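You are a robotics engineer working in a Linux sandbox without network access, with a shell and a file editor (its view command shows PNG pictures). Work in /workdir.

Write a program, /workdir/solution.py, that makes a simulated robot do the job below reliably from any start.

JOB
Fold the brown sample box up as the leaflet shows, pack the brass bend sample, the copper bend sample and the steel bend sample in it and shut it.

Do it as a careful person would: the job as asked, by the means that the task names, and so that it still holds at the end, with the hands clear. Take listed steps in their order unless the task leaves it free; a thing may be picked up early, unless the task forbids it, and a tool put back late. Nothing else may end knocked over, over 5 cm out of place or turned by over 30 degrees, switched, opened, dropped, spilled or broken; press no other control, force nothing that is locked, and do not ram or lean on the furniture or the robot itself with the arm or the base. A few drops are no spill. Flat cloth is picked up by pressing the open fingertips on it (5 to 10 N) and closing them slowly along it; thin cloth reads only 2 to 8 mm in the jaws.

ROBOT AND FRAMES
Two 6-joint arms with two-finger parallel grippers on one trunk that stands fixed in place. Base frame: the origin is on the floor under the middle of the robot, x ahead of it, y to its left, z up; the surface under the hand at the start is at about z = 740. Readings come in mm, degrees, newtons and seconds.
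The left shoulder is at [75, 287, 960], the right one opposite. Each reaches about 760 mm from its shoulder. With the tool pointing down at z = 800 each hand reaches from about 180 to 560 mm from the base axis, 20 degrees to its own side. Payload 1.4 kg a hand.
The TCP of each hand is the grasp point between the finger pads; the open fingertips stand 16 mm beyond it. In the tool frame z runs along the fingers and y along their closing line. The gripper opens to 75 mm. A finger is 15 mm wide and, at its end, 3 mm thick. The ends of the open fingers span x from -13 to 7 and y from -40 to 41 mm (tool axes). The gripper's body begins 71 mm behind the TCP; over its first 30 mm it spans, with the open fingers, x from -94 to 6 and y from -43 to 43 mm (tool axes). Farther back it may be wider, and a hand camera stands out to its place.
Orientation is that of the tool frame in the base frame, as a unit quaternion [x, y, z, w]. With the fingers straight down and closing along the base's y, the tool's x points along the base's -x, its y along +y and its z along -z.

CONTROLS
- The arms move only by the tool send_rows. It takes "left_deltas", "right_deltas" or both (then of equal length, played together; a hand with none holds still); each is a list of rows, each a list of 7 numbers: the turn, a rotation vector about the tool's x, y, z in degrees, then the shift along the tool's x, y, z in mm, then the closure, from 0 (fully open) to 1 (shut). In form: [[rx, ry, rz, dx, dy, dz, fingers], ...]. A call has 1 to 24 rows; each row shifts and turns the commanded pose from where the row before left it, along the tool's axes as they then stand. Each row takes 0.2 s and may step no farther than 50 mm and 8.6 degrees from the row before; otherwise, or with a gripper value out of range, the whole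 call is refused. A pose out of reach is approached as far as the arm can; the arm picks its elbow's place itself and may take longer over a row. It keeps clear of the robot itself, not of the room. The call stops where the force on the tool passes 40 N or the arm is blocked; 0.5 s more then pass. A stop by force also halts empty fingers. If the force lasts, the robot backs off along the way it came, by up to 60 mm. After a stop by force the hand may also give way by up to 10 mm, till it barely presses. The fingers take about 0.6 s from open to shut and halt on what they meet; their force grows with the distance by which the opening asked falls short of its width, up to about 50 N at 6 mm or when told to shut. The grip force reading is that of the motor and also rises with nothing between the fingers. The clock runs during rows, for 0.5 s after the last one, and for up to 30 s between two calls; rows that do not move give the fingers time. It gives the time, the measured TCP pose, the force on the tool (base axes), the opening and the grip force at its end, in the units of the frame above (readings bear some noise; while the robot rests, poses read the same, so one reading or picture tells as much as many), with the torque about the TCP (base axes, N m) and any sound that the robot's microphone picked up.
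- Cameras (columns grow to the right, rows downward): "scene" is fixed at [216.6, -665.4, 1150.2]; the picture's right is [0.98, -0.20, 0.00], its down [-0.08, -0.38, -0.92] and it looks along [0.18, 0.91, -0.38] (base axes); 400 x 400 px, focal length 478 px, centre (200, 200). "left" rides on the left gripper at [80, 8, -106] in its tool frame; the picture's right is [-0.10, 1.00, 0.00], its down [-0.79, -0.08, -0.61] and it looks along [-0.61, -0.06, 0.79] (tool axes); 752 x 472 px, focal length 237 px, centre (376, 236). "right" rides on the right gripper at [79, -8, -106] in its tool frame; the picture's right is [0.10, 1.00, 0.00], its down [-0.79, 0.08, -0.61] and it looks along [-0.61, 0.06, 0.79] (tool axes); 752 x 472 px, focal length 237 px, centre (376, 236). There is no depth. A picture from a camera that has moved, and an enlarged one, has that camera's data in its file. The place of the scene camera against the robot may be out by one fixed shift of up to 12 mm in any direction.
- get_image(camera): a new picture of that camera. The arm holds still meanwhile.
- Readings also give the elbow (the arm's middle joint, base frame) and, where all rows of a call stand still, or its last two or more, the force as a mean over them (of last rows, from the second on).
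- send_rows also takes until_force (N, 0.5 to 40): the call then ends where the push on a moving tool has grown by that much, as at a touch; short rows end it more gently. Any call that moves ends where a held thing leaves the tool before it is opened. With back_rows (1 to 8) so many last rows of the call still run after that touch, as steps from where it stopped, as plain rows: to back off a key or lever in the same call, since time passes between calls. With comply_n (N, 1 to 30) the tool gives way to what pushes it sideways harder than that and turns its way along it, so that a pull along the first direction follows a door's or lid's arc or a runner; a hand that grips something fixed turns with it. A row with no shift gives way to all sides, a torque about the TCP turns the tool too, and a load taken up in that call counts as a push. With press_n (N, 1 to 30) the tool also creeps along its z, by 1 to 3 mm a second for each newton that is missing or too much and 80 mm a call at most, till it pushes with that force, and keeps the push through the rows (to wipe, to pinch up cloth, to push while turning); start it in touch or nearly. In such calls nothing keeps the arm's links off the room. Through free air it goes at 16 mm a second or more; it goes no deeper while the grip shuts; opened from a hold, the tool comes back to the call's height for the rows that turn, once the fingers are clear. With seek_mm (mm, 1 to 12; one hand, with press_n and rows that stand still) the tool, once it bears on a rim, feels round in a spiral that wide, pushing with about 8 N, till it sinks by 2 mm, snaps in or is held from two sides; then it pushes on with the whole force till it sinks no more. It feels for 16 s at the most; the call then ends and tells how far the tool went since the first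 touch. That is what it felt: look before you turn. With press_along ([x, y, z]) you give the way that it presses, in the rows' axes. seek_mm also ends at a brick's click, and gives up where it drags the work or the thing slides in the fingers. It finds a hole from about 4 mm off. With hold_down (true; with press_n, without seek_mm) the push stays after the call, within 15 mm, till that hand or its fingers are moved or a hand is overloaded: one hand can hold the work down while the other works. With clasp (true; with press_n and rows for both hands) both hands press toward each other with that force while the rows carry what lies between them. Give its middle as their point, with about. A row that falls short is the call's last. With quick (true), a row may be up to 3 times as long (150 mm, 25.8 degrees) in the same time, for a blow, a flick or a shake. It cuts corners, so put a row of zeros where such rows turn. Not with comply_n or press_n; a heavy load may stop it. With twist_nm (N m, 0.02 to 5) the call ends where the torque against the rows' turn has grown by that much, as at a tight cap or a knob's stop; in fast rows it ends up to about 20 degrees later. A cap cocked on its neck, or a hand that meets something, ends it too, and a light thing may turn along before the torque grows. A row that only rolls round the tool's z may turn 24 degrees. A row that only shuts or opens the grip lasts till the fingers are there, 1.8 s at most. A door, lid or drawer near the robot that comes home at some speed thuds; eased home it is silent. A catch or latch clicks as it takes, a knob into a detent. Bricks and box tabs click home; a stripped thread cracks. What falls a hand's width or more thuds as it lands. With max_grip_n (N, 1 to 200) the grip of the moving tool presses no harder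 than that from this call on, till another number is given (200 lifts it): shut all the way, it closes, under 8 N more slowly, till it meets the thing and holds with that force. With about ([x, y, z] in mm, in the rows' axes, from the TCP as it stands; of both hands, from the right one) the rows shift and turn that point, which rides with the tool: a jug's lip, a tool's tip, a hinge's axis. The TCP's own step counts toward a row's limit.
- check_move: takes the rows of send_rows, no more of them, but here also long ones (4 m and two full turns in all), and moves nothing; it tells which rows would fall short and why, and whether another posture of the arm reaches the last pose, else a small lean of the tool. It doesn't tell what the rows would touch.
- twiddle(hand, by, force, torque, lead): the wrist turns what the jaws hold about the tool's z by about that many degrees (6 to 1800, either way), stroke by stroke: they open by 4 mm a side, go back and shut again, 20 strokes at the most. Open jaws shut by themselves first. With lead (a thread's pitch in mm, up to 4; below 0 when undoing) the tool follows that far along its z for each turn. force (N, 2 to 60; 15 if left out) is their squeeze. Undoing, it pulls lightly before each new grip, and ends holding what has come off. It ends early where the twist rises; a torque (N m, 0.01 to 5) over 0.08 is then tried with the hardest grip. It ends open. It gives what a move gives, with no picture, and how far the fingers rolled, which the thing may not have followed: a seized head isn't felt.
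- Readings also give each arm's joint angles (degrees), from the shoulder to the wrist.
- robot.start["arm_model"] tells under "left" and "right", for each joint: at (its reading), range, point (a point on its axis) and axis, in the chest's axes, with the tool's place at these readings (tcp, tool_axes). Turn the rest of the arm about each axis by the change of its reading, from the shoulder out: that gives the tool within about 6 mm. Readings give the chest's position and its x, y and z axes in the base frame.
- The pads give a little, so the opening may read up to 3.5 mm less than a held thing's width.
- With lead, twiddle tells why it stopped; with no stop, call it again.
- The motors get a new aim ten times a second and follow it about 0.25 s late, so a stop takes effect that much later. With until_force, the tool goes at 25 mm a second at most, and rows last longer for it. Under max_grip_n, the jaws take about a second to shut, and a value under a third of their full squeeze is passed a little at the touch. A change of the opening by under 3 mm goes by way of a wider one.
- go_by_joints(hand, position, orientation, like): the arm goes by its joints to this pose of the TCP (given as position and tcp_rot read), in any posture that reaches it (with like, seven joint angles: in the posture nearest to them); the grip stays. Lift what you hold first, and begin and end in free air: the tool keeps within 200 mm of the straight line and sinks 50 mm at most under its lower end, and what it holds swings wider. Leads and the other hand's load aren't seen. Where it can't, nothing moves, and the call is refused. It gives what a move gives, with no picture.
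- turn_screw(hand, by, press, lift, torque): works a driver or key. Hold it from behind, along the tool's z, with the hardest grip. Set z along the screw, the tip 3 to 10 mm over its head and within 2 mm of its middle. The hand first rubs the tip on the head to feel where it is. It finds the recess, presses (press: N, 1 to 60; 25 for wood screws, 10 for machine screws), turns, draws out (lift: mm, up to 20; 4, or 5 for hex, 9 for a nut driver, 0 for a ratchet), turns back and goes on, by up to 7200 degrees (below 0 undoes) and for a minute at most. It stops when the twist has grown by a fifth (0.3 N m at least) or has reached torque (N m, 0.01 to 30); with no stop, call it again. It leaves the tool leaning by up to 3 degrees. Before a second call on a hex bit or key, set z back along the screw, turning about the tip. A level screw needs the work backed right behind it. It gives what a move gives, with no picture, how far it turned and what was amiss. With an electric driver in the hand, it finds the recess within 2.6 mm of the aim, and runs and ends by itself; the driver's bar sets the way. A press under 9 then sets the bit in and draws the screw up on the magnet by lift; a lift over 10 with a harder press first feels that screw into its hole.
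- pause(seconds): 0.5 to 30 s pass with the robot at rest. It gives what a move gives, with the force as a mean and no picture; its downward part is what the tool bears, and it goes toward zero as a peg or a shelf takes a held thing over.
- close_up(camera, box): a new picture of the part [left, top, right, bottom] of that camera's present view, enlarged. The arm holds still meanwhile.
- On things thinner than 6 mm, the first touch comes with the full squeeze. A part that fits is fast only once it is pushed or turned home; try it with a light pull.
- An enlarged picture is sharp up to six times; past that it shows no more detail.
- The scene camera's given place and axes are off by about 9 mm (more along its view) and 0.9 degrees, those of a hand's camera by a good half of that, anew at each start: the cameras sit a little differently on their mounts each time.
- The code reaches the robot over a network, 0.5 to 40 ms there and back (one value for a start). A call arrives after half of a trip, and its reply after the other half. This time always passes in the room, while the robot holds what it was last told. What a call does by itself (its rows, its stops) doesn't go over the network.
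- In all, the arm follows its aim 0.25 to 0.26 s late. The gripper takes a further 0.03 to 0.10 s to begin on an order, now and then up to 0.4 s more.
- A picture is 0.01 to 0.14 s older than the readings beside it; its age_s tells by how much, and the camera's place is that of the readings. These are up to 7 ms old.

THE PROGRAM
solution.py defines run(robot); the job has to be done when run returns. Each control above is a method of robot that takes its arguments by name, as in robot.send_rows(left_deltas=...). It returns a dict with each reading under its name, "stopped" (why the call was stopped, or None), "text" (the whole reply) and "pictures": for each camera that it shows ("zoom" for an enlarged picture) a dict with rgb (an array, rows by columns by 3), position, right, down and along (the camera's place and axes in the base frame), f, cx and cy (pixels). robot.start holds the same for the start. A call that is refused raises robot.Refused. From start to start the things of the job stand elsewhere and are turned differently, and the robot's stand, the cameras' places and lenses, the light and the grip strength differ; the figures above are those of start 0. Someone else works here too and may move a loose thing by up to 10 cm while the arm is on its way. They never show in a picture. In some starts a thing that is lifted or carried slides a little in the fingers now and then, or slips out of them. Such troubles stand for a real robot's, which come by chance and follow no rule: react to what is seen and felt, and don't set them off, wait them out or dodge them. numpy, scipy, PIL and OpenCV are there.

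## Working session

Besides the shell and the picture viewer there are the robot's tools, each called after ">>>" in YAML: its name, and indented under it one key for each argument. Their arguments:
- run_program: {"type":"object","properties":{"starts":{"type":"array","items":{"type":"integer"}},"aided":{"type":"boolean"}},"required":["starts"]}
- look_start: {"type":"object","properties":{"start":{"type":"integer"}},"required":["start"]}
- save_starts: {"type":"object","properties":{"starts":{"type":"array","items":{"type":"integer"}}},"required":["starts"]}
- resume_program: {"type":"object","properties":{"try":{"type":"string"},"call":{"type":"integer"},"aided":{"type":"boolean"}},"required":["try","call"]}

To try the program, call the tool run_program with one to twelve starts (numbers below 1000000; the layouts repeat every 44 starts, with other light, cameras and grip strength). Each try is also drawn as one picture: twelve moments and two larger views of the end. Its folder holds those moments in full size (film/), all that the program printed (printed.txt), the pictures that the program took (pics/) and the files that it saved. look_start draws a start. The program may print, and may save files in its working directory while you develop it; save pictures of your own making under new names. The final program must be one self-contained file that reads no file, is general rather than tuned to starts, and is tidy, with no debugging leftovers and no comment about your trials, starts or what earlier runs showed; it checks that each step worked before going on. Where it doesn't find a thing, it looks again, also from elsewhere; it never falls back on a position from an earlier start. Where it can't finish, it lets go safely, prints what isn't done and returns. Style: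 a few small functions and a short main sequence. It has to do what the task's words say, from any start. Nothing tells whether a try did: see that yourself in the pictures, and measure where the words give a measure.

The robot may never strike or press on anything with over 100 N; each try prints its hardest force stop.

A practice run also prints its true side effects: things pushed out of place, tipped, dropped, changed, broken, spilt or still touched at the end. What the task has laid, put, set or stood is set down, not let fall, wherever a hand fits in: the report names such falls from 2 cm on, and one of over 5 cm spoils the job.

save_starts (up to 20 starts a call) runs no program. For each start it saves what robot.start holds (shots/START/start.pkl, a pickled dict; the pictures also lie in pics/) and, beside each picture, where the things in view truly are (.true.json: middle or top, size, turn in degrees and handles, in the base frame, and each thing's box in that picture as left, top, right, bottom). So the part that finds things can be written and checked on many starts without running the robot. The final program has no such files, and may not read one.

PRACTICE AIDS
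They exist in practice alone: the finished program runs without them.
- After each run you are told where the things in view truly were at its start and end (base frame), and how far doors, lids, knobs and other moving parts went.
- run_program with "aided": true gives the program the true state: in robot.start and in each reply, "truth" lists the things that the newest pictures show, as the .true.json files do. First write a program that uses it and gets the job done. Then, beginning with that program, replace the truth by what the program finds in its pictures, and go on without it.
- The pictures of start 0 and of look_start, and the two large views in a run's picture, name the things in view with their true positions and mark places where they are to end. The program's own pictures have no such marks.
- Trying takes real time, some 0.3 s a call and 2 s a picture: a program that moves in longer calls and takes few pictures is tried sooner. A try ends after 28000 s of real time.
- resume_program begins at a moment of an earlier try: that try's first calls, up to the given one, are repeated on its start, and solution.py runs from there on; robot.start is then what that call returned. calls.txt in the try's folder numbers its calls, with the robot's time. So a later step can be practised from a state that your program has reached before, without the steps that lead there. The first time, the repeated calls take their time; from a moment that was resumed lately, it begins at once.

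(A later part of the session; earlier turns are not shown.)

```bash
cd /workdir; cat src/a_geom.py src/b_box.py src/c_arm.py
```

```text
"""Fold the sample box as its leaflet shows, pack the three bend samples and shut it.

Box frame: origin under the middle of the base, u across the box, v toward the lid, z up.
Lengths are in mm, forces in N, and angles in degrees except for the arms' joints.
"""
import math
import re

import cv2
import numpy as np
from scipy.ndimage import map_coordinates
from scipy.spatial.transform import Rotation

TABLE = 740.0
DOWN = np.diag([-1.0, 1.0, -1.0])
TIP = np.array([0.0, 0.0, 16.0])


class Trouble(Exception):
    """A step did not go as it should."""


# ---------------------------------------------------------------- geometry

def vec(*values):
    return np.array(values, float)


def sin(degrees):
    return math.sin(math.radians(degrees))


def cos(degrees):
    return math.cos(math.radians(degrees))


def rotv(v):
    angle = math.sqrt(np.dot(v, v))
    if angle < 1e-12:
        return np.eye(3)
    x, y, z = np.divide(v, angle)
    K = np.array([[0, -z, y], [z, 0, -x], [-y, x, 0]])
    return np.eye(3) + math.sin(angle) * K + (1 - math.cos(angle)) * K @ K


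def logr(R):
    return Rotation.from_matrix(R).as_rotvec()


def rot(x=0.0, y=0.0, z=0.0):
    return rotv(np.radians([x, y, z]))


def pose(R, p):
    T = np.eye(4)
    T[:3, :3], T[:3, 3] = R, p
    return T


def inv(T):
    return pose(T[:3, :3].T, -T[:3, :3].T @ T[:3, 3])


def at(T, points):
    return np.asarray(points, float) @ T[:3, :3].T + T[:3, 3]


def raised(T, height):
    return pose(np.eye(3), [0, 0, height]) @ T


def axes_pose(axes, p):
    U, _, V = np.linalg.svd(np.array(axes).T)
    return pose(U @ V, p)


def between(A, B, mm=30.0, degrees=7.0, pivot=TIP, least=1):
    """Evenly spaced poses after A up to B, on which the pivot goes straight."""
    turn = logr(A[:3, :3].T @ B[:3, :3])
    a, b = at(A, pivot), at(B, pivot)
    n = max(least, math.ceil(np.linalg.norm(b - a) / mm), math.ceil(np.degrees(np.linalg.norm(turn)) / degrees))
    turned = [(t, A[:3, :3] @ rotv(t * turn)) for t in np.arange(1, n + 1) / n]
    return [pose(R, a + t * (b - a) - R @ pivot) for t, R in turned]


# ---------------------------------------------------------------- the box

CARD = 3.0


def mirrored(outline):
    return [(-u, v) for u, v in reversed(outline)]


def whole(half):
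    return half + mirrored(half)


def strip(u, v0, v1):
    return whole([(u, v0), (u, v1)])


SIDE = [(79, -80.6), (130.4, -80.6), (130.4, 80.6), (79, 80.6)]
FRONT_EAR = [(82.5, -140), (118.5, -140), (128.5, -120), (128.5, -80.6), (82.5, -80.6)]
BACK_EAR = [(82.5, 80.6), (128.5, 80.6), (128.5, 118.5), (118.5, 138.5), (82.5, 138.5)]
WING = [(74.6, 140), (80, 140.5), (90, 145), (100, 155), (110, 172), (118, 188), (118, 269), (74.6, 285)]
INNER = [(27, -190.5), (28, -193.5), (59, -193.5), (60, -190.5), (74, -190.5), (77, -142)]
SLOT = [(25.5, -80), (62, -80), (62, -75), (25.5, -75)]

# name: the panel it hangs on, a point of its crease, the way it points when flat, its outline
PANELS = {
    'base': (None, (0, 0), (0, 1), strip(79, -84.2, 84.2)),
    'near side': ('base', (-79, 0), (-1, 0), mirrored(SIDE)),
    'far side': ('base', (79, 0), (1, 0), SIDE),
    'near front ear': ('near side', (-105.5, -80.6), (0, -1), mirrored(FRONT_EAR)),
    'far front ear': ('far side', (105.5, -80.6), (0, -1), FRONT_EAR),
    'near back ear': ('near side', (-105.5, 80.6), (0, 1), mirrored(BACK_EAR)),
    'far back ear': ('far side', (105.5, 80.6), (0, 1), BACK_EAR),
    'front wall': ('base', (0, -84.2), (0, -1), strip(80.5, -135.1, -84.2)),
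    'wall top': ('front wall', (0, -135.1), (0, -1), strip(77, -142, -135.1)),
    'inner wall': ('wall top', (0, -142), (0, -1), whole(INNER)),
    'back wall': ('base', (0, 84.2), (0, 1), strip(79, 84.2, 135.1)),
    'lid': ('back wall', (0, 135.1), (0, 1), strip(74.6, 135.1, 293.4)),
    'near wing': ('lid', (-74.6, 228), (-1, 0), mirrored(WING)),
    'far wing': ('lid', (74.6, 228), (1, 0), WING),
    'tuck': ('lid', (0, 293.4), (0, 1), whole([(70, 293.4), (58.5, 335)])),
}
NAMES = list(PANELS)


def panel_map():
    """Which panel lies at each quarter mm of the flat blank, counted from 1."""
    labels = np.zeros((2200, 1120), np.uint8)
    shapes = [(k + 1, panel[3]) for k, panel in enumerate(PANELS.values())]
    for label, outline in shapes + [(0, SLOT), (0, mirrored(SLOT))]:
        cv2.fillPoly(labels, [np.round((np.array(outline) + (140, 200)) * 4).astype(np.int32)], label)
    return labels


def rim_points(step=5.0):
    """Points on both faces along all edges: place, direction of the edge, panel."""
    rows = []
    shapes = [(k, panel[3]) for k, panel in enumerate(PANELS.values())]
    for k, outline in shapes + [(0, SLOT), (0, mirrored(SLOT))]:
        for a, b in zip(np.array(outline, float), np.roll(outline, -1, 0)):
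            length = np.linalg.norm(b - a)
            count = int((length - 2) / step)
            for t in (np.arange(count) + 0.5) / max(count, 1):
                rows += [[*(a + t * (b - a)), z, *(b - a) / length, 0, k] for z in (0, CARD)]
    rows = np.array(rows)
    return rows[:, :3], rows[:, 3:6], rows[:, 6].astype(int)


LABELS = panel_map()
RIM, RIM_WAY, RIM_PANEL = rim_points()


def crease(name):
    """A point on a panel's crease and the axis that folds it up, on the flat blank."""
    _, (u, v), (du, dv), _ = PANELS[name]
    return vec(u, v, CARD / 2), vec(dv, -du, 0)


def folded(angles):
    """The pose of each panel in the box frame."""
    poses = [np.eye(4)]
    for name, angle in zip(NAMES[1:], angles[1:]):
        point, axis = crease(name)
        R = rotv(axis * math.radians(angle))
        poses.append(poses[NAMES.index(PANELS[name][0])] @ pose(R, point - R @ point))
    return np.array(poses)


def carries(name, other):
    return other is not None and (other == name or carries(name, PANELS[other][0]))


CARRIES = np.array([[carries(a, b) for b in NAMES] for a in NAMES])


def box_frame(place):
    return pose(rot(z=place[2]), [place[0], place[1], TABLE])


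# ---------------------------------------------------------------- pictures

class Picture:
    """A camera picture, its colours evened out by the green of the table."""

    def __init__(self, data):
        self.f, self.centre = data['f'], vec(data['cx'], data['cy']) - 0.5
        self.given = axes_pose([data['right'], data['down'], data['along']], data['position'])
        rgb = cv2.GaussianBlur(data['rgb'].astype(np.float32), (0, 0), 0.7) + 1
        table = rgb[(rgb[..., 1] > 1.12 * rgb[..., 0]) & (rgb[..., 1] > rgb[..., 2]) & (rgb[..., 1] > 60)]
        if len(table) > 2000:
            rgb *= (vec(0.76, 1, 0.86) / np.median(table / table[:, 1:2], 0)).astype(np.float32)
        self.rgb = rgb
        red, green, blue = np.moveaxis(rgb, 2, 0)
        self.card = (red > 1.08 * green) & (red < 1.5 * green) & (blue < 0.87 * green) & (blue > 0.52 * green) & (red > 40)
        self.table = (red < 0.9 * green) & (blue < green) & (green > 32)
        self.redness = red - green

    def pixels(self, points):
        return self.centre + self.f * points[..., :2] / np.maximum(points[..., 2:], 1e-3)

    def rays(self, pixels):
        return np.concatenate([(pixels - self.centre) / self.f, np.ones_like(pixels[..., :1])], -1)

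    def read(self, layer, pixels, order=0):
        return map_coordinates(layer, [pixels[..., 1], pixels[..., 0]], order=order)


def covered(poses, rays):
    """Which rays from the camera meet a panel; the panels' poses are in the camera's frame."""
    hit = np.zeros(len(rays), bool)
    for k, T in enumerate(poses):
        eye, ways = inv(T)[:3, 3], rays @ T[:3, :3]
        for z in (0, CARD / 2, CARD):
            depth = (z - eye[2]) / (ways[:, 2] + 1e-12)
            cell = np.clip((eye[:2] + depth[:, None] * ways[:, :2] + (140.1, 200.1)) * 4, 0, (1119, 2199)).astype(int)
            hit |= (depth > 0) & (LABELS[cell[:, 1], cell[:, 0]] == k + 1)
    return hit


def rim_in(poses, which):
    T = poses[RIM_PANEL[which]]
    return np.einsum('nij,nj->ni', T[:, :3, :3], RIM[which]) + T[:, :3, 3]


def silhouette(picture, poses, panels):
    """The rim points of these panels that bound the box in a picture, their pixels and outward normals."""
    which = np.nonzero(panels[RIM_PANEL])[0]
    points = rim_in(poses, which)
    pixels = picture.pixels(points)
    way = picture.pixels(points + np.einsum('nij,nj->ni', poses[RIM_PANEL[which], :3, :3], RIM_WAY[which])) - pixels
    normals = way[:, ::-1] * (1, -1) / (np.linalg.norm(way, axis=1)[:, None] + 1e-9)
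    inside = (points[:, 2] > 30) & (pixels > 4).all(1) & (pixels < np.array(picture.card.shape[::-1]) - 5).all(1)
    which, pixels, normals = which[inside], pixels[inside], normals[inside]
    step = normals * (0.35 * picture.f / points[inside, 2:])
    ahead, behind = (covered(poses, picture.rays(pixels + way * step)) for way in (1, -1))
    normals[ahead] *= -1
    keep = (ahead != behind) & ~covered(poses, picture.rays(pixels + 4.5 * normals))
    return which[keep], pixels[keep], normals[keep]


def find_edges(picture, pixels, normals, reach):
    """How far along each normal the nearest edge from card to table lies, or nan."""
    offsets = np.arange(-reach - 3, reach + 3.1, 0.5)
    line = pixels[:, None] + normals[:, None] * offsets[:, None]
    card, table = (picture.read(layer.view(np.uint8), line) > 0 for layer in (picture.card, picture.table))
    redness = picture.read(picture.redness, line, 1)
    fall = redness[:, 3:-9] + redness[:, 4:-8] - redness[:, 8:-4] - redness[:, 9:-3]
    score = fall * ((card[:, :-12] | card[:, 2:-10]) & (table[:, 12:] | table[:, 10:-2]))
    best = (score * (1 - 0.4 * abs(offsets[6:-6]) / reach)).argmax(1).clip(2, fall.shape[1] - 3)
    near = best[:, None] + np.arange(-2, 3)
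    best = np.take_along_axis(near, np.take_along_axis(fall, near, 1).argmax(1)[:, None], 1)[:, 0].clip(1, fall.shape[1] - 2)
    before, peak, after = (fall[np.arange(len(best)), best + k] for k in (-1, 0, 1))
    shift = np.clip(0.5 * (after - before) / np.maximum(2 * peak - before - after, 1e-3), -1, 1)
    return np.where(score.max(1, initial=0) > 15, offsets[6:-6][best] + 0.5 * shift, np.nan)


# ---------------------------------------------------------------- the arms

JOINTS = [0, 1, 3, 4, 5, 6]
STIFFNESS = vec(80, 80, 80, 10, 10, 10) * 1000
# An arm's errors: joint offsets, sag, shift and tilt of its base, shift and turn of its camera, play.
ARM_ERROR = np.r_[np.zeros(6), -0.4, -0.1, -2, -2.5, np.zeros(17)]
ARM_DOUBT = np.r_[1, 1.5, 1.5, 2.5, 2, 3, 0.5, 0.5, 0.7, 1, 10, 5, 6, 0.5, 1, 5, 5, 5, 0.6, 0.6, 0.6, [0.12] * 6]
FINGERTIPS = np.array([[6, -39.4, 16], [6, 39.4, 16]])


class Chain:
    """The kinematics of an arm as its motors read it."""

    def __init__(self, model, chest):
        self.zero, self.limits = (np.radians(np.array(model[key])[JOINTS]) for key in ('at', 'range'))
        self.points = np.array(model['point'])[JOINTS] + chest
        self.axes = np.array(model['axis'])[JOINTS]
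        self.axes /= np.linalg.norm(self.axes, axis=1)[:, None]
        self.tool = axes_pose(model['tool_axes'], np.array(model['tcp']) + chest)

    def links(self, q):
        """The tool's pose, and a point and the axis of each joint."""
        R, shift, points, axes = np.eye(3), np.zeros(3), [], []
        for point, axis, angle in zip(self.points, self.axes, q - self.zero):
            points.append(R @ point + shift)
            axes.append(R @ axis)
            R = R @ rotv(axis * angle)
            shift = points[-1] - R @ point
        return pose(R, shift) @ self.tool, np.array(points), np.array(axes)

    def forward(self, q):
        return self.links(q)[0]

    def levers(self, q, point):
        """How a point of the tool moves with each joint."""
        T, points, axes = self.links(q)
        return np.cross(axes, at(T, point) - points)

    def inverse(self, goal, q):
        """Joint angles for a pose, and by how much they miss it."""
        for _ in range(40):
            T, points, axes = self.links(q)
            miss = np.r_[goal[:3, 3] - T[:3, 3], 200 * logr(goal[:3, :3] @ T[:3, :3].T)]
            if miss @ miss < 0.01:
                break
            J = np.vstack([np.cross(axes, T[:3, 3] - points).T, 200 * axes.T])
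            step = np.linalg.solve(J.T @ J + 25 * np.eye(6), J.T @ miss)
            q = np.clip(q + step * min(1, 0.4 / abs(step).max()), *self.limits.T)
        return q, np.linalg.norm(miss)


class Arm:
    """An arm with soft joints: where it really is, and what to order so that it goes and pushes as wanted."""

    def __init__(self, start, name, slots, state):
        self.name, self.slots, self.state = name, slots, state
        self.chain = Chain(start['arm_model'][name], vec(0, 0, 960))
        self.take(start)
        self.mount = inv(self.reading) @ Picture(start['pictures'][name]).given
        self.ordered, self.aim, self.goal = self.reading, self.q, self.pose
        self.lead, self.bias = np.zeros(6), np.zeros(6)
        self.opening, self.push, self.point = 75.0, np.zeros(3), TIP
        self.brightest = 0

    def take(self, reply):
        name = self.name
        self.reading = pose(Rotation.from_quat(reply[name + '_tcp_rot']).as_matrix(), reply[name + '_position'])
        self.q = self.chain.inverse(self.reading, np.radians(np.array(reply[name + '_joint angles'])[JOINTS]))[0]
        self.gap, self.grip = reply[name + '_finger_gap'], reply[name + '_gripper_force']

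    def load(self, q):
        return self.chain.levers(q, (-44, 0, -100))[:, 2] / 300

    def real(self, q, error=None):
        error = self.state[self.slots] if error is None else error
        T = self.chain.forward(q + np.radians(error[:6] + error[21:] + np.r_[0, error[6:10], 0] * self.load(q)))
        base, R = self.chain.points[0], rot(*error[13:15])
        return pose(R, base + error[10:13] - R @ base) @ T

    @property
    def pose(self):
        return self.real(self.q)

    def lens(self, error):
        return self.mount @ pose(rot(*error[18:21]), error[15:18])

    def view(self, error):
        return self.real(self.q, error) @ self.lens(error)

    def solve(self, goal, q):
        for _ in range(2):
            q, miss = self.chain.inverse(goal @ inv(self.real(q)) @ self.chain.forward(q), q)
        return q, miss

    def order(self):
        """The pose to order: ahead of the aim by the joints' friction and by what the push needs."""
        load = abs(self.load(self.aim))
        friction = np.radians([0.22, 0.35 + 0.6 * load[1], 0.45 + 0.25 * load[2], 0.65, 0.6, 0.6])
        levers = self.chain.levers(self.aim, self.point)
        strain = levers @ self.push / STIFFNESS
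        q = self.aim + self.lead * friction + self.bias + strain / max(1, np.linalg.norm(strain @ levers) / 104)
        return self.chain.forward(np.clip(q, self.chain.limits[:, 0] + 0.02, self.chain.limits[:, 1] - 0.02))

    def head_for(self, goal):
        q, miss = self.solve(goal, self.aim)
        if miss > 8:
            raise Trouble(f'the {self.name} hand cannot reach')
        self.lead = np.clip(self.lead + (q - self.aim) / math.radians(0.25), -1, 1)
        self.aim, self.goal = q, goal

    def easy(self, goal):
        """Whether a pose lies well within the joints' ranges."""
        q, miss = self.solve(goal, np.radians([0, 40, 90, 40, 90, 0]))
        q = np.degrees(q)
        return miss < 1 and q[2] > 35 and abs(q[3]) < 80 and abs(q[5]) < 110

    def leaned(self, goal):
        """The pose, leaned about the fingertips as far as is needed to reach it."""
        tip = at(goal, TIP)
        axis = np.cross(tip - self.chain.points[0], [0, 0, 1])
        for angle in np.radians(np.arange(0, 70, 5)):
            R = rotv(axis / np.linalg.norm(axis) * angle) @ goal[:3, :3]
            if self.easy(pose(R, tip - R @ TIP)):
                return pose(R, tip - R @ TIP)
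        raise Trouble(f'the {self.name} hand cannot reach')


class SceneCamera:
    name = 'scene'

    def __init__(self, start, slots):
        self.slots, self.picture = slots, Picture(start['pictures']['scene'])

    def view(self, error):
        return self.picture.given @ pose(rot(*error[3:]), error[:3])
```

```bash
cd /workdir; cat src/d_rig.py
```

```text
# ---------------------------------------------------------------- the robot and what it knows

PLACE, ANGLES = np.arange(60, 63), np.arange(63, 63 + len(NAMES))
PLAY = np.r_[21:27, 48:54]


class Rig:
    """The robot, with one joint estimate of its own errors and of the box's place and folds."""

    def __init__(self, robot):
        self.robot = robot
        self.state = np.r_[ARM_ERROR, ARM_ERROR, np.zeros(9 + len(NAMES))]
        self.cov = np.diag(np.r_[ARM_DOUBT, ARM_DOUBT, [10] * 3, [1] * 3, 15, 15, 4, [0.1] * len(NAMES)] ** 2)
        self.left = Arm(robot.start, 'left', np.arange(27), self.state)
        self.right = Arm(robot.start, 'right', np.arange(27, 54), self.state)
        self.scene = SceneCamera(robot.start, np.arange(54, 60))

    @property
    def box(self):
        return box_frame(self.state[PLACE])

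    def angle(self, name):
        return self.state[ANGLES[NAMES.index(name)]]

    def forget(self, slots, value, doubt):
        self.state[slots] = value
        self.cov[slots, :] = self.cov[:, slots] = 0
        self.cov[slots, slots] = np.square(doubt)

    def expect(self, name, angle, doubt):
        self.forget(ANGLES[NAMES.index(name)], angle, doubt)

    def loosen(self, mm, degrees):
        self.cov[PLACE, PLACE] += np.square([mm, mm, degrees])

    def tool(self, place, yaw=0.0, roll=0.0, pitch=0.0, point=TIP):
        """The tool pose that has a point of the tool at a place in the box frame."""
        R = rot(z=yaw) @ DOWN @ rot(x=roll) @ rot(y=pitch)
        return self.box @ pose(R, np.array(place, float) - R @ point)

    def where(self, arm):
        return at(inv(self.box) @ arm.pose, arm.point)

    def picture(self, eye, window=None):
        if window is None:
            return Picture(self.robot.get_image(camera=eye.name)['pictures'][eye.name])
        return Picture(self.robot.close_up(camera=eye.name, box=window)['pictures']['zoom'])

    def send(self, orders, **options):
        """Sends lists of (pose, opening) to the arms, after asking whether they can follow."""
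        first, count = 0, max(len(rows) for rows in orders.values())
        while first < count:
            call, ends, last = {}, {}, min(count, first + 24)
            for arm, rows in orders.items():
                T, deltas = arm.ordered, []
                for k in range(first, last):
                    target, opening = rows[min(k, len(rows) - 1)]
                    step = inv(T) @ target
                    turn, shift = logr(step[:3, :3]), step[:3, 3]
                    part = 1 / max(1, np.linalg.norm(turn) / math.radians(8.5), np.linalg.norm(shift) / 49)
                    deltas.append(np.r_[np.degrees(turn * part), shift * part, np.clip(1 - opening / 75, 0, 1)].tolist())
                    T = T @ pose(rotv(turn * part), shift * part)
                call[arm.name + '_deltas'], ends[arm] = deltas, T
            verdict = self.robot.check_move(**call)['text']
            if 'short' in verdict:
                raise Trouble(verdict[:200])
            reply = self.robot.send_rows(**call, **options)
            stop = reply['stopped']
            for arm in (self.left, self.right):
                arm.take(reply)
                arm.ordered = arm.reading if stop else ends.get(arm, arm.ordered)
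            if not stop:
                first = last
            elif 'left the tool' in stop:
                first, count = first + int(re.search(r'row (\d+)', stop).group(1)) - 1, count + 2
                for arm in {self.left, self.right} - set(orders):
                    self.send({arm: [(arm.order(), arm.opening)] * 3})
            else:
                raise Trouble(stop)

    def play(self, paths, hold=0, **options):
        """Moves arms along paths. A step is a pose, or a pose with new push, point or opening."""
        orders = {}
        for arm, path in paths.items():
            rows = []
            for step in path:
                goal, changes = step if isinstance(step, tuple) else (step, {})
                vars(arm).update(changes)
                arm.head_for(goal)
                rows.append((arm.order(), arm.opening))
            orders[arm] = rows + rows[-1:] * hold
        self.send(orders, **options)

    def go(self, arm, goal, mm=30, degrees=7, hold=0, **options):
        self.play({arm: between(arm.goal, goal, mm, degrees)}, hold, **options)

    def ramp(self, arm, goals, force):
        """A path on which the push changes evenly to a force given in the box frame."""
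        change = self.box[:3, :3] @ force - arm.push
        return [(goal, dict(push=arm.push + change * (k + 1) / len(goals))) for k, goal in enumerate(goals)]

    def press(self, arm, force, goal=None, mm=3, rows=4, hold=1):
        goals = between(arm.goal, arm.goal if goal is None else goal, mm, 3, arm.point, rows)
        self.play({arm: self.ramp(arm, goals, force)}, hold)

    def settle(self, arm, tolerance=1.0, tries=2):
        """Takes up what friction has left between the tool and its goal."""
        for _ in range(tries):
            if np.linalg.norm(at(arm.pose, arm.point) - at(arm.goal, arm.point)) < tolerance:
                return
            miss = arm.aim - arm.q
            off = abs(miss) > math.radians(0.08)
            short = off & (miss * arm.lead > 0)
            arm.bias = np.clip(arm.bias + 0.8 * miss * short, -0.02, 0.02)
            arm.lead = np.where(off & ~short, np.sign(miss), arm.lead)
            self.send({arm: [(arm.order(), arm.opening)] * 2})

    def land(self, arm, goal, force):
        """Sets the tool down by position and only then builds up a push, which would drive it aside in the air."""
        self.go(arm, raised(goal, 9), hold=2)
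        self.settle(arm, 1.5)
        self.go(arm, raised(goal, -5), mm=3.5, hold=1)
        self.press(arm, force, goal, rows=5)

    def feel(self, arm, goal):
        """How much higher than a pose the tool really meets what lies under it."""
        self.go(arm, raised(goal, 10), mm=15, hold=2)
        self.settle(arm, 1.5)
        self.go(arm, raised(goal, -9), mm=3, hold=2)
        return (at(arm.pose, arm.point) - at(goal, arm.point))[2]

    def lift(self, arm, height):
        if arm.push.any():
            self.press(arm, np.zeros(3), hold=0)
        self.go(arm, raised(arm.goal, height), mm=15)


# ---------------------------------------------------------------- seeing the box

def seen_from(eye, state):
    return inv(eye.view(state[eye.slots])) @ box_frame(state[PLACE])


def edge_slopes(rig, eye, picture, which, normals):
    """How far each rim point moves along its normal with each number of the state."""
    view = seen_from(eye, rig.state)
    poses = view @ folded(rig.state[ANGLES])
    points = rim_in(poses, which)
    pull = np.c_[normals, -(normals * points[:, :2]).sum(1) / points[:, 2]] * picture.f / points[:, 2:]
    slopes = np.zeros((len(which), len(rig.state)))
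    for slot in np.r_[eye.slots, PLACE]:
        nudged = rig.state.copy()
        nudged[slot] += 0.01
        slopes[:, slot] = ((at(seen_from(eye, nudged) @ inv(view), points) - points) * pull).sum(1) / 0.01
    for k, name in enumerate(NAMES[1:], 1):
        point, axis = crease(name)
        swing = np.cross(poses[k, :3, :3] @ axis, points - at(poses[k], point))
        slopes[:, ANGLES[k]] = np.radians((swing * pull).sum(1)) * CARRIES[k, RIM_PANEL[which]]
    return slopes


def best_angle(rig, eye, picture, name, low, likely, high):
    """The fold of a panel at which most of the box's outline lies on edges in the picture."""
    view, angles, k = seen_from(eye, rig.state), rig.state[ANGLES], NAMES.index(name)
    tried, scores = np.arange(low, high + 1, 1.5), []
    for angles[k] in tried:
        _, pixels, normals = silhouette(picture, view @ folded(angles), CARRIES[k])
        offsets = find_edges(picture, pixels, normals, 3)
        on_table = picture.read(picture.table.view(np.uint8), pixels - 3 * normals)
        scores.append(np.nansum(1 / (1 + offsets ** 2)) - 0.5 * on_table.sum() - 0.04 * abs(angles[k] - likely))
    return tried[np.argmax(scores)]


def fit_box(rig, eye, picture, ranges=None, reaches=(12, 8, 5, 3, 2)):
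    """Fits the whole estimate to a picture; ranges gives the least, likely and most of uncertain folds.

    Returns the number of outline points that then lie on an edge, and of those that miss.
    """
    ranges = ranges or {}
    rig.forget(PLAY, 0, ARM_DOUBT[-1])
    for name, (_, likely, _) in ranges.items():
        rig.expect(name, likely, 8)
    prior, firmness = rig.state.copy(), np.linalg.inv(rig.cov)
    panels = ~CARRIES[[NAMES.index(name) for name in ranges]].any(0)
    for reach in reaches:
        if reach == 3:
            for name, limits in ranges.items():
                slot = ANGLES[NAMES.index(name)]
                prior[slot] = rig.state[slot] = best_angle(rig, eye, picture, name, *limits)
            panels[:] = True
        which, pixels, normals = silhouette(picture, seen_from(eye, rig.state) @ folded(rig.state[ANGLES]), panels)
        offsets = find_edges(picture, pixels, normals, reach)
        found = np.isfinite(offsets)
        slopes, change = edge_slopes(rig, eye, picture, which[found], normals[found]), np.zeros(len(prior))
        for _ in range(4):
            misses = offsets[found] - slopes @ change
            weighed = slopes.T / (1 + (misses / (0.3 + reach / 6)) ** 2) / 1.2 ** 2
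            total = firmness + weighed @ slopes
            change += np.linalg.solve(total, weighed @ misses - firmness @ (rig.state + change - prior))
        rig.state += change
    rig.cov = np.linalg.inv(total)
    rig.forget(PLAY, 0, ARM_DOUBT[-1])
    astray = picture.read(picture.table.view(np.uint8), pixels - 3 * normals) | picture.read(picture.card.view(np.uint8), pixels + 3 * normals)
    return int((abs(misses) < 1.2).sum()), int((astray[~found] > 0).sum())


def search_box(rig, eye, picture, shifts, turns):
    """Takes the place, among shifts and turns of the present one, at which the outline fits the picture best."""
    view, place = inv(eye.view(rig.state[eye.slots])), rig.state[PLACE]
    poses = folded(rig.state[ANGLES])
    grid = np.mgrid[-150:151:14, -210:351:14, 3:4].reshape(3, -1).T.astype(float)
    cells = np.clip((grid[:, :2] + (140, 200)) * 4, 0, (1119, 2199)).astype(int)
    labels = LABELS[cells[:, 1], cells[:, 0]].astype(int)
    T = poses[labels[labels > 0] - 1]
    points = np.einsum('nij,nj->ni', T[:, :3, :3], grid[labels > 0]) + T[:, :3, 3]
    worth = cv2.GaussianBlur(picture.card - picture.table.astype(np.float32), (0, 0), 2)
    offsets = np.array([(x, y, 0) for x in shifts[0] for y in shifts[1]], float)
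    scores = [picture.read(worth, picture.pixels(at(view, at(box_frame(place + (0, 0, turn)), points) + offsets[:, None]))).sum(1)
              for turn in turns]
    turn, offset = np.unravel_index(np.argmax(scores), np.shape(scores))
    rig.state[PLACE] = place + offsets[offset] + (0, 0, turns[turn])


def find_fingertips(brightest, guesses):
    """The pixels of both open fingertips in the brightest of several pictures, where only the fingers are dark."""
    tips = []
    for corner in guesses.astype(int) - (30, 25):
        patch = cv2.resize(brightest[corner[1]:corner[1] + 60, corner[0]:corner[0] + 60], None, fx=5, fy=5, interpolation=cv2.INTER_CUBIC)
        level = (np.percentile(patch[-40:], 15) + np.percentile(patch[:100], 30)) / 2
        for _ in range(2):
            labels = cv2.connectedComponents((patch < level).astype(np.uint8))[1]
            rows, columns = np.nonzero(labels == np.bincount(labels[-1], minlength=2)[1:].argmax() + 1)
            top = rows.min()
            column = int(round(columns[rows < top + 8].mean()))
            level = (np.median(patch[top + 25:top + 35, column - 3:column + 4])
                     + np.median(patch[max(0, top - 25):max(1, top - 12), column - 10:column + 11])) / 2
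        tips.append(corner + vec(column + 0.5, top) / 5 - 0.5)
    return np.array(tips)


def fit_fingertips(rig, arm, picture):
    """Finds how the hand's camera sits, from where it shows the fingertips."""
    def expected(state):
        return picture.pixels(at(inv(arm.lens(state[arm.slots])), FINGERTIPS)).ravel()

    misses = find_fingertips(arm.brightest, expected(rig.state).reshape(2, 2)).ravel() - expected(rig.state)
    slopes = np.array([expected(rig.state + nudge) - expected(rig.state) for nudge in np.eye(len(rig.state)) * 0.01]).T / 0.01
    gain = rig.cov @ slopes.T @ np.linalg.inv(slopes @ rig.cov @ slopes.T + np.eye(4) * 0.4 ** 2)
    rig.state += gain @ misses
    rig.cov -= gain @ slopes @ rig.cov
```

```bash
cd /workdir; cat src/e_steps.py
```

```text
# ---------------------------------------------------------------- steps

def look(rig, arm, goal=None, ranges=None):
    """Takes a picture, from a new pose if one is given, and fits the estimate to it."""
    if goal is not None:
        rig.go(arm, goal, hold=2)
    picture = rig.picture(arm)
    if arm.gap > 73:
        arm.brightest = np.maximum(arm.brightest, picture.rgb[..., :2].max(2))
    state, cov = rig.state.copy(), rig.cov.copy()
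    good, bad = fit_box(rig, arm, picture, ranges)
    if good < 3 * bad + 20:
        fitted = rig.state.copy(), rig.cov
        rig.state[:], rig.cov = state, cov
        search_box(rig, arm, picture, [np.arange(-120, 121, 8)] * 2, np.arange(-40, 41, 4))
        rig.forget(PLACE, rig.state[PLACE], (15, 15, 5))
        if np.subtract(*fit_box(rig, arm, picture, ranges, (20, 12, 8, 5, 3, 2))) < good - bad + 10:
            rig.state[:], rig.cov = fitted
    return picture


def park(rig, arm):
    way = 1 if arm is rig.left else -1
    rig.go(arm, pose(DOWN, [300, 330 * way, 950]), mm=40)


def find_box(rig):
    picture = Picture(rig.robot.start['pictures']['left'])
    rig.state[PLACE] = (400, 120, 15)
    search_box(rig, rig.left, picture, (np.arange(-200, 201, 16), np.arange(-250, 251, 16)), np.arange(-90, 91, 6))
    for eye in (rig.left, rig.right):
        fit_box(rig, eye, Picture(rig.robot.start['pictures'][eye.name]), reaches=(20, 12, 8, 5, 3, 2))


# place of the fingertips, yaw, roll and pitch
VIEWS = {'left': [((-20, 0, 130), 0, 0, 10), ((-20, 60, 70), -90, 15, 0), ((20, 40, 70), -90, -20, -10),
                  ((0, 230, 70), -80, 0, 0), ((0, 200, 70), 0, -15, 10)],
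         'right': [((0, -60, 120), 10, 0, 0), ((-20, -60, 60), 70, -15, 0), ((20, -40, 60), 0, -35, 5),
                   ((20, -110, 60), 0, 15, -10), ((-30, -60, 70), -40, -10, 0)]}


def calibrate(rig, arm):
    """Learns an arm's errors from pictures of the blank."""
    for place, *turns in VIEWS[arm.name]:
        picture = look(rig, arm, arm.leaned(rig.tool(place, *turns)))
    fit_fingertips(rig, arm, picture)


def drag(rig, arm, target):
    """Slides the blank under two pressed fingertips."""
    grip = arm.leaned(rig.tool((0, 0, CARD), -60))
    rig.go(arm, raised(grip, 35))
    rig.land(arm, grip, (0, 0, -12))
    way = rig.box[:2, :2].T @ (target - rig.state[PLACE])[:2]
    rig.press(arm, np.r_[6 * way / max(np.linalg.norm(way), 20), -12])
    rig.go(arm, box_frame(target) @ inv(rig.box) @ grip, mm=6, degrees=2, hold=2)
    rig.state[PLACE] = target
    rig.loosen(20, 8)
    rig.lift(arm, 30)
    look(rig, arm, arm.leaned(rig.tool((-10, 60, 110), -60)))


# flap: its width, and the tool's yaw for bending it
FLAPS = {'near side': (51.4, -90), 'far side': (51.4, -90), 'near wing': (43.4, -90), 'far wing': (43.4, -90),
         'tuck': (41.6, 0), 'inner wall': (48.5, 0)}


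def flap(name):
    """A flap's width, the tool's yaw, a point of the crease, the way out, and which finger is the inner one."""
    width, yaw = FLAPS[name]
    _, hinge, outward, _ = PANELS[name]
    return width, yaw, vec(*hinge, 0), vec(*outward, 0), -np.sign(np.dot(outward, (-sin(yaw), cos(yaw))))


def look_at_flap(rig, arm, name, limits):
    _, yaw, hinge, outward, _ = flap(name)
    arm.point, arm.opening = TIP, 75
    rig.loosen(4, 2)
    view = hinge + (48 - 20 * outward[0]) * outward + 20 * vec(cos(yaw), sin(yaw), 0) + (0, 0, 85)
    look(rig, arm, rig.tool(view, yaw), {name: limits})


def pinch(rig, arm, name):
    """Gives a flat flap its first bend with one hand.

    The inner fingertip stands on the card inside the crease, the outer finger closes on the flap's edge,
    and the hand rolls about the inner tip. The crease keeps a part of the bend.
    """
    width, yaw, hinge, outward, inner = flap(name)
    start = max(rig.angle(name), 0)
    anchor = hinge - outward * (71.5 - width * cos(start) - 1.5 * sin(start)) + (0, 0, CARD)

    def step(roll, gap, opening):
        point = vec(0, inner * (gap / 2 + 2.5), 16)
        return rig.tool(anchor, yaw, inner * roll, 0, point), dict(point=point, opening=opening)

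    roll, most = -2.3 if start < 6 else -1.0, 32 if name == 'inner wall' else 24
    goal, changes = step(roll, 75, 75)
    vars(arm).update(changes)
    rig.go(arm, raised(goal, 75))
    rig.land(arm, goal, (0, 0, -22))
    rig.press(arm, outward * (2 * outward[0] - 2) + (0, 0, -22), rows=2, hold=0)
    note('pinch', rig, arm, name, 'land')
    rig.play({arm: [step(roll, 72, 63), step(roll, 69, 63)]}, 1, max_grip_n=13)
    note('pinch', rig, arm, name, 'shut')
    gap = arm.gap
    rig.play({arm: [step(r, gap - 2, gap - 6 - 4 * (k // 2)) for k, r in enumerate(np.linspace(roll, most, 7)[1:])]}, max_grip_n=12)
    note('pinch', rig, arm, name, '')
    rig.play({arm: [step(most * t, min(arm.gap + 2 * (1 - t) * (75 - arm.gap), 75), 75) for t in np.linspace(1, 0, 7)[1:]]})
    rig.lift(arm, 20 + width * sin(start + 20))
    look_at_flap(rig, arm, name, (0, start, start + 30))
    note('pinch', rig, arm, name, 'end')


def curl(rig, arm, name, most):
    """Bends a flap further with one hand.

    The inner fingertip stands on the card inside the crease, the outer finger closes on the flap's edge,
    and the hand rolls about the inner tip. The crease keeps about half of the bend.
    """
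    width, yaw, hinge, outward, inner = flap(name)
    start = max(rig.angle(name), 0)
    edge = width * cos(start) + 1.5 * sin(start)
    inset = min((71.5 if start < 10 else 68) - edge, 54)

    def step(roll, gap, squeeze=0):
        point = vec(0, inner * (gap / 2 + 2.5), 16)
        return rig.tool(hinge - outward * inset + (0, 0, CARD), yaw, inner * roll, 0, point), dict(point=point, opening=min(gap - squeeze, 75))

    level, steepest = -2.3 if start < 6 else -1.0, 26
    goal, changes = step(level, 75)
    vars(arm).update(changes)
    rig.go(arm, raised(goal, 75))
    rig.land(arm, goal, (0, 0, -22))
    rig.press(arm, outward * (2.5 * outward[0] - 1.5) + (0, 0, -22), rows=2, hold=0)
    note('pinch', rig, arm, name, 'land')
    touch = inset + edge - 2.5
    rig.play({arm: [step(level, gap, 6) for gap in np.linspace(75, touch, 4)[1:]]}, max_grip_n=13)
    note('pinch', rig, arm, name, 'shut')
    way = []
    for roll in np.linspace(level, steepest, 7)[1:]:
        rise = min(width * sin(start) + inset * sin(roll), width)
        way.append((roll, math.sqrt(width ** 2 - rise ** 2) + inset * cos(roll) - 1))
    rig.play({arm: [step(*place, 7) for place in way]}, max_grip_n=12)
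    note('pinch', rig, arm, name, '')
    if rise > 0.7 * width:
        rig.play({arm: [step(steepest, gap, 4) for gap in np.linspace(arm.gap, inset * cos(steepest), 6)[1:]]})
        note('pinch', rig, arm, name, '')
    way = [(steepest, arm.gap)]
    if start > 42 and most > 120:
        radius = inset * sin(steepest) + 1.5
        for angle in np.linspace(90 + steepest, most, 9)[1:]:
            across, up = inset + radius * cos(angle) + 1.5 * sin(angle), radius * sin(angle) - 1.5 * cos(angle) - 1.5
            way.append((math.degrees(math.atan2(up, across)), math.hypot(across, up) - 2.5))
        for part in (way[1:5], way[5:]):
            rig.play({arm: [step(*place, 2) for place in part]}, 1, max_grip_n=15)
            note('pinch', rig, arm, name, '')
    back = way[::-2] + [(steepest, gap) for gap in np.linspace(way[0][1], 75, 4)[1:]]
    rig.play({arm: [step(*place, -6) for place in back]})
    rig.lift(arm, 65)
    look_at_flap(rig, arm, name, (0, start + 10, 100))
    note('pinch', rig, arm, name, 'end')


def hold(rig, arm, place):
    """Presses the card down with the shut fingers, leaning away from the other hand."""
    arm.opening, arm.point = 0, TIP
    goal = rig.tool((*place, CARD), 0, 30 if arm is rig.left else -30, -5)
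    rig.go(arm, raised(goal, 85), max_grip_n=20)
    rig.land(arm, goal, (0, 0, -16))


def release(rig, arm):
    rig.lift(arm, 85)
    arm.opening = 75


def sweep(rig, arm, holder, name):
    """Folds a flap that has its first bend far over, with the flat face of the outer finger."""
    width, yaw, hinge, outward, inner = flap(name)
    start = rig.angle(name)
    arm.opening, arm.point = 75, vec(0, -inner * 37.5, 16)

    def step(angle, share=1.0, away=0.0):
        if angle < 90:
            out = width * cos(angle) + 1.5 * sin(angle)
            up = max(1, 1.5 + width * sin(angle) - np.interp(angle, [12, 40, 90], [11, 16, 11]))
            force = -outward * np.interp(angle, [40, 70, 90], [8.5, 6, 5.6]) + (0, 0, np.interp(angle, [12, 25, 35], [0, 1.2, 0]))
        else:
            out, up = (width - 10.4) * cos(angle) + 1.5 * sin(angle), 1.5 + (width - 10.4) * sin(angle) - 1.5 * cos(angle)
            force = 5.6 * (-outward * sin(angle) + (0, 0, cos(angle)))
        place = hinge + outward * (out + away) + (0, 0, up) + (0, 25 if 'side' in name else 7 * abs(outward[0]), 0)
        return rig.tool(place, yaw, -3 * inner, -15 * abs(outward[0]), arm.point), dict(push=rig.box[:3, :3] @ force * share)

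    goal = step(start, away=9)[0]
    rig.go(arm, raised(goal, 70))
    rig.go(arm, raised(goal, 12), mm=15, hold=1)
    rig.go(arm, goal, mm=4, hold=1)
    rig.settle(arm, 1.5)
    touch = [step(start, share, 9 * max(1 - 2 * share, 0)) for share in np.linspace(0, 1, 7)[1:]]
    rig.play({arm: touch, holder: rig.ramp(holder, [holder.goal] * 6, (5.5 + 1.5 * outward[0]) * outward + (0, 0, -16))})
    rig.play({arm: [step(angle) for angle in np.linspace(start, 65, 11)[1:]]}, 1)
    rep(rig, arm, 'half')
    rig.loosen(10, 4)
    look(rig, arm, ranges={name: (0, 65, 95)})
    print('  seen', rig.angle(name), rig.state[PLACE])
    reached = rig.angle(name)
    if reached > 40:
        most = 145 if 'side' in name else 182
        over = [step(angle) for angle in np.linspace(reached, most, 15)[1:]]
        rig.play({arm: over, holder: rig.ramp(holder, [holder.goal] * 14, (3.5 + 1.5 * outward[0]) * outward + (0, 0, -16))}, 1)
        reached = most
    rep(rig, arm, 'over')
    back = [step(angle, max(0, 1 - (reached - angle) / 45), 0.08 * (reached - angle)) for angle in np.linspace(reached, 0.4 * reached, 11)[1:]]
    rig.play({arm: back, holder: rig.ramp(holder, [holder.goal] * 10, (0, 0, -16))})
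    rig.lift(arm, 55)


def fold_ear(rig, arm, name, most):
    """Leads an ear round its upright crease with the shut fingertips, which touch it near its free end only."""
    k, (side, (u, v), _, _) = NAMES.index(name), PANELS[name]
    arm.opening, arm.point = 0, TIP

    def step(angle, force):
        angles = rig.state[ANGLES]
        angles[k], angles[NAMES.index(side)] = angle, min(rig.angle(side) + 10, 90)
        T = folded(angles)[k]
        place = at(T, (np.sign(u) * 102, v - 47, -5))
        if v > 0:
            goal = rig.tool(at(T, (np.sign(u) * 109, v + 47, -6)), -90, 0, -30)
        elif u < 0:
            goal = rig.tool(place, 80, np.interp(angle, [0, 140], [22, -8]), -36)
        else:
            goal = rig.tool(place, 0, -45, np.interp(angle, [0, 140], [8, -28]))
        return goal, dict(push=rig.box[:3, :3] @ T[:3, 2] * force)

    start = rig.angle(name) - 25
    goal = step(start, 0)[0]
    rig.go(arm, raised(goal, 65), max_grip_n=20)
    rig.go(arm, goal, mm=12)
    rig.play({arm: [step(angle, 2) for angle in np.linspace(start, most, 21)[1:]]}, 1)
    rep(rig, arm, 'ear')
    rig.play({arm: [step(angle, 0) for angle in np.linspace(most, 45, 9)[1:]]})
    rig.lift(arm, 60)


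def on_arc(centre, radius, angle, force, dip=0):
    """Where a fingertip stands behind a panel that swings up toward the lid, and how it pushes."""
    way = vec(0, sin(angle), cos(angle))
    return vec(0, centre[0] - radius * cos(angle), centre[1] + radius * sin(angle)) - 1.5 * way, force * vec(0, sin(angle + dip), cos(angle + dip))


def scoop_front(rig, arm):
    """Slips a fingertip under the slightly raised front edge and bends the front wall half up."""
    arm.opening, arm.point = 75, vec(0, -37.5, 16)

    def step(place, force, roll=-55):
        return rig.tool(place, 0, roll, 0, arm.point), dict(push=rig.box[:3, :3] @ force)

    goal = step((0, -205, 2), np.zeros(3))[0]
    rig.go(arm, raised(goal, 70))
    height = 3.2 + rig.feel(arm, goal)
    rep(rig, arm, 'felt')
    rig.go(arm, step((0, -203, height), np.zeros(3))[0], mm=3, hold=2)
    rig.settle(arm, 0.7, 3)
    rep(rig, arm, 'front')
    rig.play({arm: [step((0, v, height), np.zeros(3), -55) for v in np.linspace(-203, -184, 6)[1:]]}, 1)
    rep(rig, arm, 'under')
    for part in np.split(np.linspace(0, 72, 13)[1:], 2):
        rig.play({arm: [step(*on_arc((-84.2, height + 1.5), 99 - angle / 8, angle, min(2.5, angle / 5)), -55 + angle / 4) for angle in part]})
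        rep(rig, arm, 'up')
    rig.play({arm: [step(*on_arc((-84.2, 3), 90 + max(0, 50 - angle), angle, 0), -55 + angle / 4) for angle in np.linspace(72, 15, 8)[1:]]})
    rig.lift(arm, 70)


def straddle(rig, arm, name):
    """Holds the base down with the inner fingertip while the outer finger waits outside a side."""
    _, yaw, _, outward, inner = flap(name)
    arm.opening, arm.point = 52, vec(6, inner * 27.2, 16)
    goal = rig.tool(70 * outward + (0, 45 + 20 * outward[0], CARD), yaw, 2 * inner, -26, arm.point)
    rig.go(arm, raised(goal, 75), hold=1)
    rig.land(arm, goal, (0, 0, -15))


def regrip(rig, arm, opening, hold=0, **options):
    """Changes the opening while the inner fingertip stays where it is."""
    path = []
    for gap in np.linspace(arm.opening, opening, 8)[1:]:
        point = vec(6, np.sign(arm.point[1]) * (gap / 2 + 1.2), 16)
        path.append((pose(arm.goal[:3, :3], at(arm.goal, arm.point - point)), dict(point=point, opening=gap)))
    rig.play({arm: path}, hold, **options)


def front_step(rig, place, force, roll, gap):
    point = vec(0, gap / 2 + 1.2, 16)
    return rig.tool(place - vec(15, 0, 0), 0, roll, -10, point), dict(point=point, opening=gap, push=rig.box[:3, :3] @ force)


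def raise_front(rig, arm):
    """Pushes the front wall up against the ears and leads the inner wall over them until it is nearly level."""
    start = max(rig.angle('front wall') - 4, 4)
    goal, changes = front_step(rig, *on_arc((-84.2, 1.5), 122, start, 0), -43, 0)
    vars(arm).update(changes)
    rig.go(arm, raised(goal, 60), max_grip_n=30)
    rig.go(arm, goal, mm=12)
    under = [front_step(rig, *on_arc((-84.2, 1.5), radius, start, 0), -43, 0) for radius in (110, 98, 88, 88)]
    up = [front_step(rig, *on_arc((-84.2, 1.5), 87, start + (88 - start) * t, min(2.5, 12 * t), 35), -43, min(54, 100 * t))
          for t in np.linspace(0, 1, 13)[1:]]
    rig.play({arm: under + up})
    rep(rig, arm, 'up')


def level_front(rig, arm):
    for part in np.split(np.linspace(0, 1, 13)[1:], 3):
        rig.play({arm: [front_step(rig, *on_arc((-84.2, 52.4), 38, 100 + 72 * t, min(6.5, 2.5 + 16 * t), 15), -43, 54) for t in part]})
        rep(rig, arm, 'over')


def lock_front(rig, arm):
    """Pinches the inner wall down against the front wall until its tabs snap into their slots."""
    path = []
    for angle in np.linspace(172, 270, 13)[1:]:
        place, force = on_arc((-77.3, 52.4), 31, angle, 8)
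        _, across, up = place - (0, -86, 22)
        path.append(front_step(rig, place, force * (0, 0, 1), -math.degrees(math.atan2(up, across)), math.hypot(across, up) - 1.2))
    rig.play({arm: path}, max_grip_n=30)
    rep(rig, arm, 'down')
    arm.opening = 0
    rig.play({arm: [arm.goal] * 3}, max_grip_n=200)
    rep(rig, arm, 'shut')
    for _ in range(3):
        if arm.gap < 12:
            return
        rock(rig, arm, -16)
        rock(rig, arm, 16)


def rock(rig, arm, roll):
    rig.go(arm, arm.goal @ pose(rot(x=roll), TIP - rot(x=roll) @ TIP), degrees=4, hold=1)
    rep(rig, arm, 'rock')


def set_opening(rig, arm, opening, **options):
    arm.opening = opening
    rig.play({arm: [arm.goal] * 4}, **options)


def grip_front(rig, arm):
    """Holds the tray by its front wall."""
    arm.opening, arm.point = 35, TIP
    goal = rig.tool((-15, -80.7, 27), 0, 0, -10)
    rig.go(arm, raised(goal, 50))
    rig.go(arm, goal, mm=12, hold=1)
    rig.settle(arm)
    set_opening(rig, arm, 0, max_grip_n=30)
    rig.press(arm, (0, 0, -6))


def let_go(rig, arm, height=60):
    rig.press(arm, np.zeros(3), hold=0)
    set_opening(rig, arm, 30)
    rig.lift(arm, height)


def move_tray(rig, arm, target):
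    rig.press(arm, (0, 0, -2))
    rig.go(arm, box_frame(target) @ inv(rig.box) @ arm.goal, mm=10, degrees=2, hold=2)
    rig.state[PLACE] = target
    rig.loosen(6, 4)


def lift_lid(rig, arm):
    """Lifts the lid by its tuck, so that it stays far enough off the table to get a finger under it."""
    tuck = rig.angle('tuck')

    def step(angle):
        angles, lid = np.zeros(len(NAMES)), min(angle, 9)
        angles[[NAMES.index(name) for name in ('back wall', 'lid', 'tuck')]] = angle, lid, tuck - angle / 4
        return rig.tool(at(folded(angles)[-1], (0, 293.4 + 20, 1.5)), 0, 90 - tuck - 0.75 * angle - lid, -10)

    arm.opening, arm.point = 35, TIP
    back = pose(np.eye(3), (0, 0, -45))
    rig.go(arm, raised(step(0) @ back, 30))
    rig.play({arm: [step(0) @ back] + between(step(0) @ back, step(0), mm=12)}, 1)
    set_opening(rig, arm, 0, max_grip_n=20)
    rig.play({arm: [step(angle) for angle in np.linspace(0, 60, 16)[1:]]}, 1)
    rep(rig, arm, 'lifted')
    rig.play({arm: [step(angle) for angle in np.linspace(60, 20, 9)[1:]]})
    rep(rig, arm, 'lowered')
    set_opening(rig, arm, 40)
    rig.go(arm, arm.goal @ back, mm=15)
    rep(rig, arm, 'free')


LID_CREASE = vec(0, 84.2, 52.4)


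def turned(angle):
    """The way a panel points that has swung up from the lid's side by an angle."""
    return vec(0, cos(angle), sin(angle))


def lid_step(rig, angle, reach=80, gap=0, push=None):
    """A fingertip behind the lid, which has turned by an angle in all; opened, the other one stands by the crease."""
    centre, radius = (vec(0, 84.2, 1.5), reach + 51) if angle < 90 else (LID_CREASE, reach)
    point = vec(0, -gap / 2 - 1.2, 16)
    goal = rig.tool(centre + radius * turned(angle) - 2 * turned(angle + 90), 0, np.interp(angle, [40, 90, 145, 190], [52, 35, 35, -10]), -15, point)
    if push is None:
        return goal, dict(point=point, opening=gap, push=rig.box[:3, :3] @ turned(angle + 90) * min(1, angle / 60) * 230 / radius)
    force, lever = push
    return goal, dict(point=point + (0, reach - lever, 0), opening=gap, push=rig.box[:3, :3] @ force)


def tuck_step(rig, v, z, force=0, roll=-22):
    """The shut fingers before the tuck, their upright face toward its edge."""
    return rig.tool((0, v, z), 0, roll, -10), dict(push=rig.box[:3, :3] @ vec(0, force, 0))


def shut_lid(rig, arm, helper):
    helper.opening, helper.point = 0, TIP
    goal = rig.tool((0, -80, 55), 0, -45, -10)
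    rig.go(helper, raised(goal, 30))
    rig.land(helper, goal, (0, 3, -13))
    arm.opening, arm.point = 0, TIP
    start, tuck = rig.angle('back wall') - 8, rig.angle('tuck')
    rig.go(arm, raised(lid_step(rig, start, 215)[0], 70))
    rig.go(arm, lid_step(rig, start, 215)[0], mm=15)
    rig.play({arm: [lid_step(rig, start, reach) for reach in (195, 175, 155, 138)]
              + [lid_step(rig, angle, np.interp(angle, [50, 90], [138, 80])) for angle in np.linspace(start, 90, 13)[1:]]})
    rep(rig, arm, 'up')
    rig.play({arm: [lid_step(rig, angle, 80, np.interp(angle, [100, 140], [0, 69])) for angle in np.linspace(90, 150, 15)[1:]]}, 1)
    rep(rig, arm, 'over'); peek(rig)
    rig.play({arm: [lid_step(rig, 150, 80, 69, (t * vec(0, -1.5, -9.5), 20 / t)) for t in np.linspace(0.3, 1, 5)]}, 1)
    rep(rig, arm, 'palm')
    ckpt(rig, 'over')
    guide_tuck(rig, arm, helper)


def guide_tuck(rig, arm, helper):
    rig.lift(helper, 8)
    rig.go(helper, tuck_step(rig, -120, 72, roll=-45)[0])
    rig.go(helper, tuck_step(rig, -108, 82)[0], hold=1)
    rep(rig, helper, 'before'); peek(rig)
    way = [(150 + 3 * t, -108 + 35 * t, 82 - 12 * t, min(5.5, max(0, 9 * t - 2))) for t in np.linspace(0, 1, 11)[1:]]
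    way += [(153 + 15 * t, -73, max(57, 70 - 20 * t), 5.5) for t in np.linspace(0, 1, 11)[1:]]
    for part in np.split(np.array(way), 4):
        rig.play({arm: [lid_step(rig, angle, 80, 69, ((0, -1 - 0.5 * force, -10), 20 + 3.5 * force)) for angle, _, _, force in part],
                  helper: [tuck_step(rig, *row[1:]) for row in part]}, 1)
        rep(rig, arm, 'down'); rep(rig, helper); peek(rig)
    ckpt(rig, 'entered')
    rig.play({arm: [lid_step(rig, 168 + 14 * t, 80, 69, ((0, 4 * t - 4, -10 - 5 * t), 40 + 20 * t)) for t in np.linspace(0, 1, 9)[1:]],
              helper: [tuck_step(rig, -73 - 25 * t, 57 + 8 * t, max(0, 5.5 - 16 * t)) for t in np.linspace(0, 1, 9)[1:]]}, 1)
    rep(rig, arm, 'pressed'); peek(rig); rig.picture(helper)
    rig.lift(arm, 60)
    rep(rig, arm, 'free')
```

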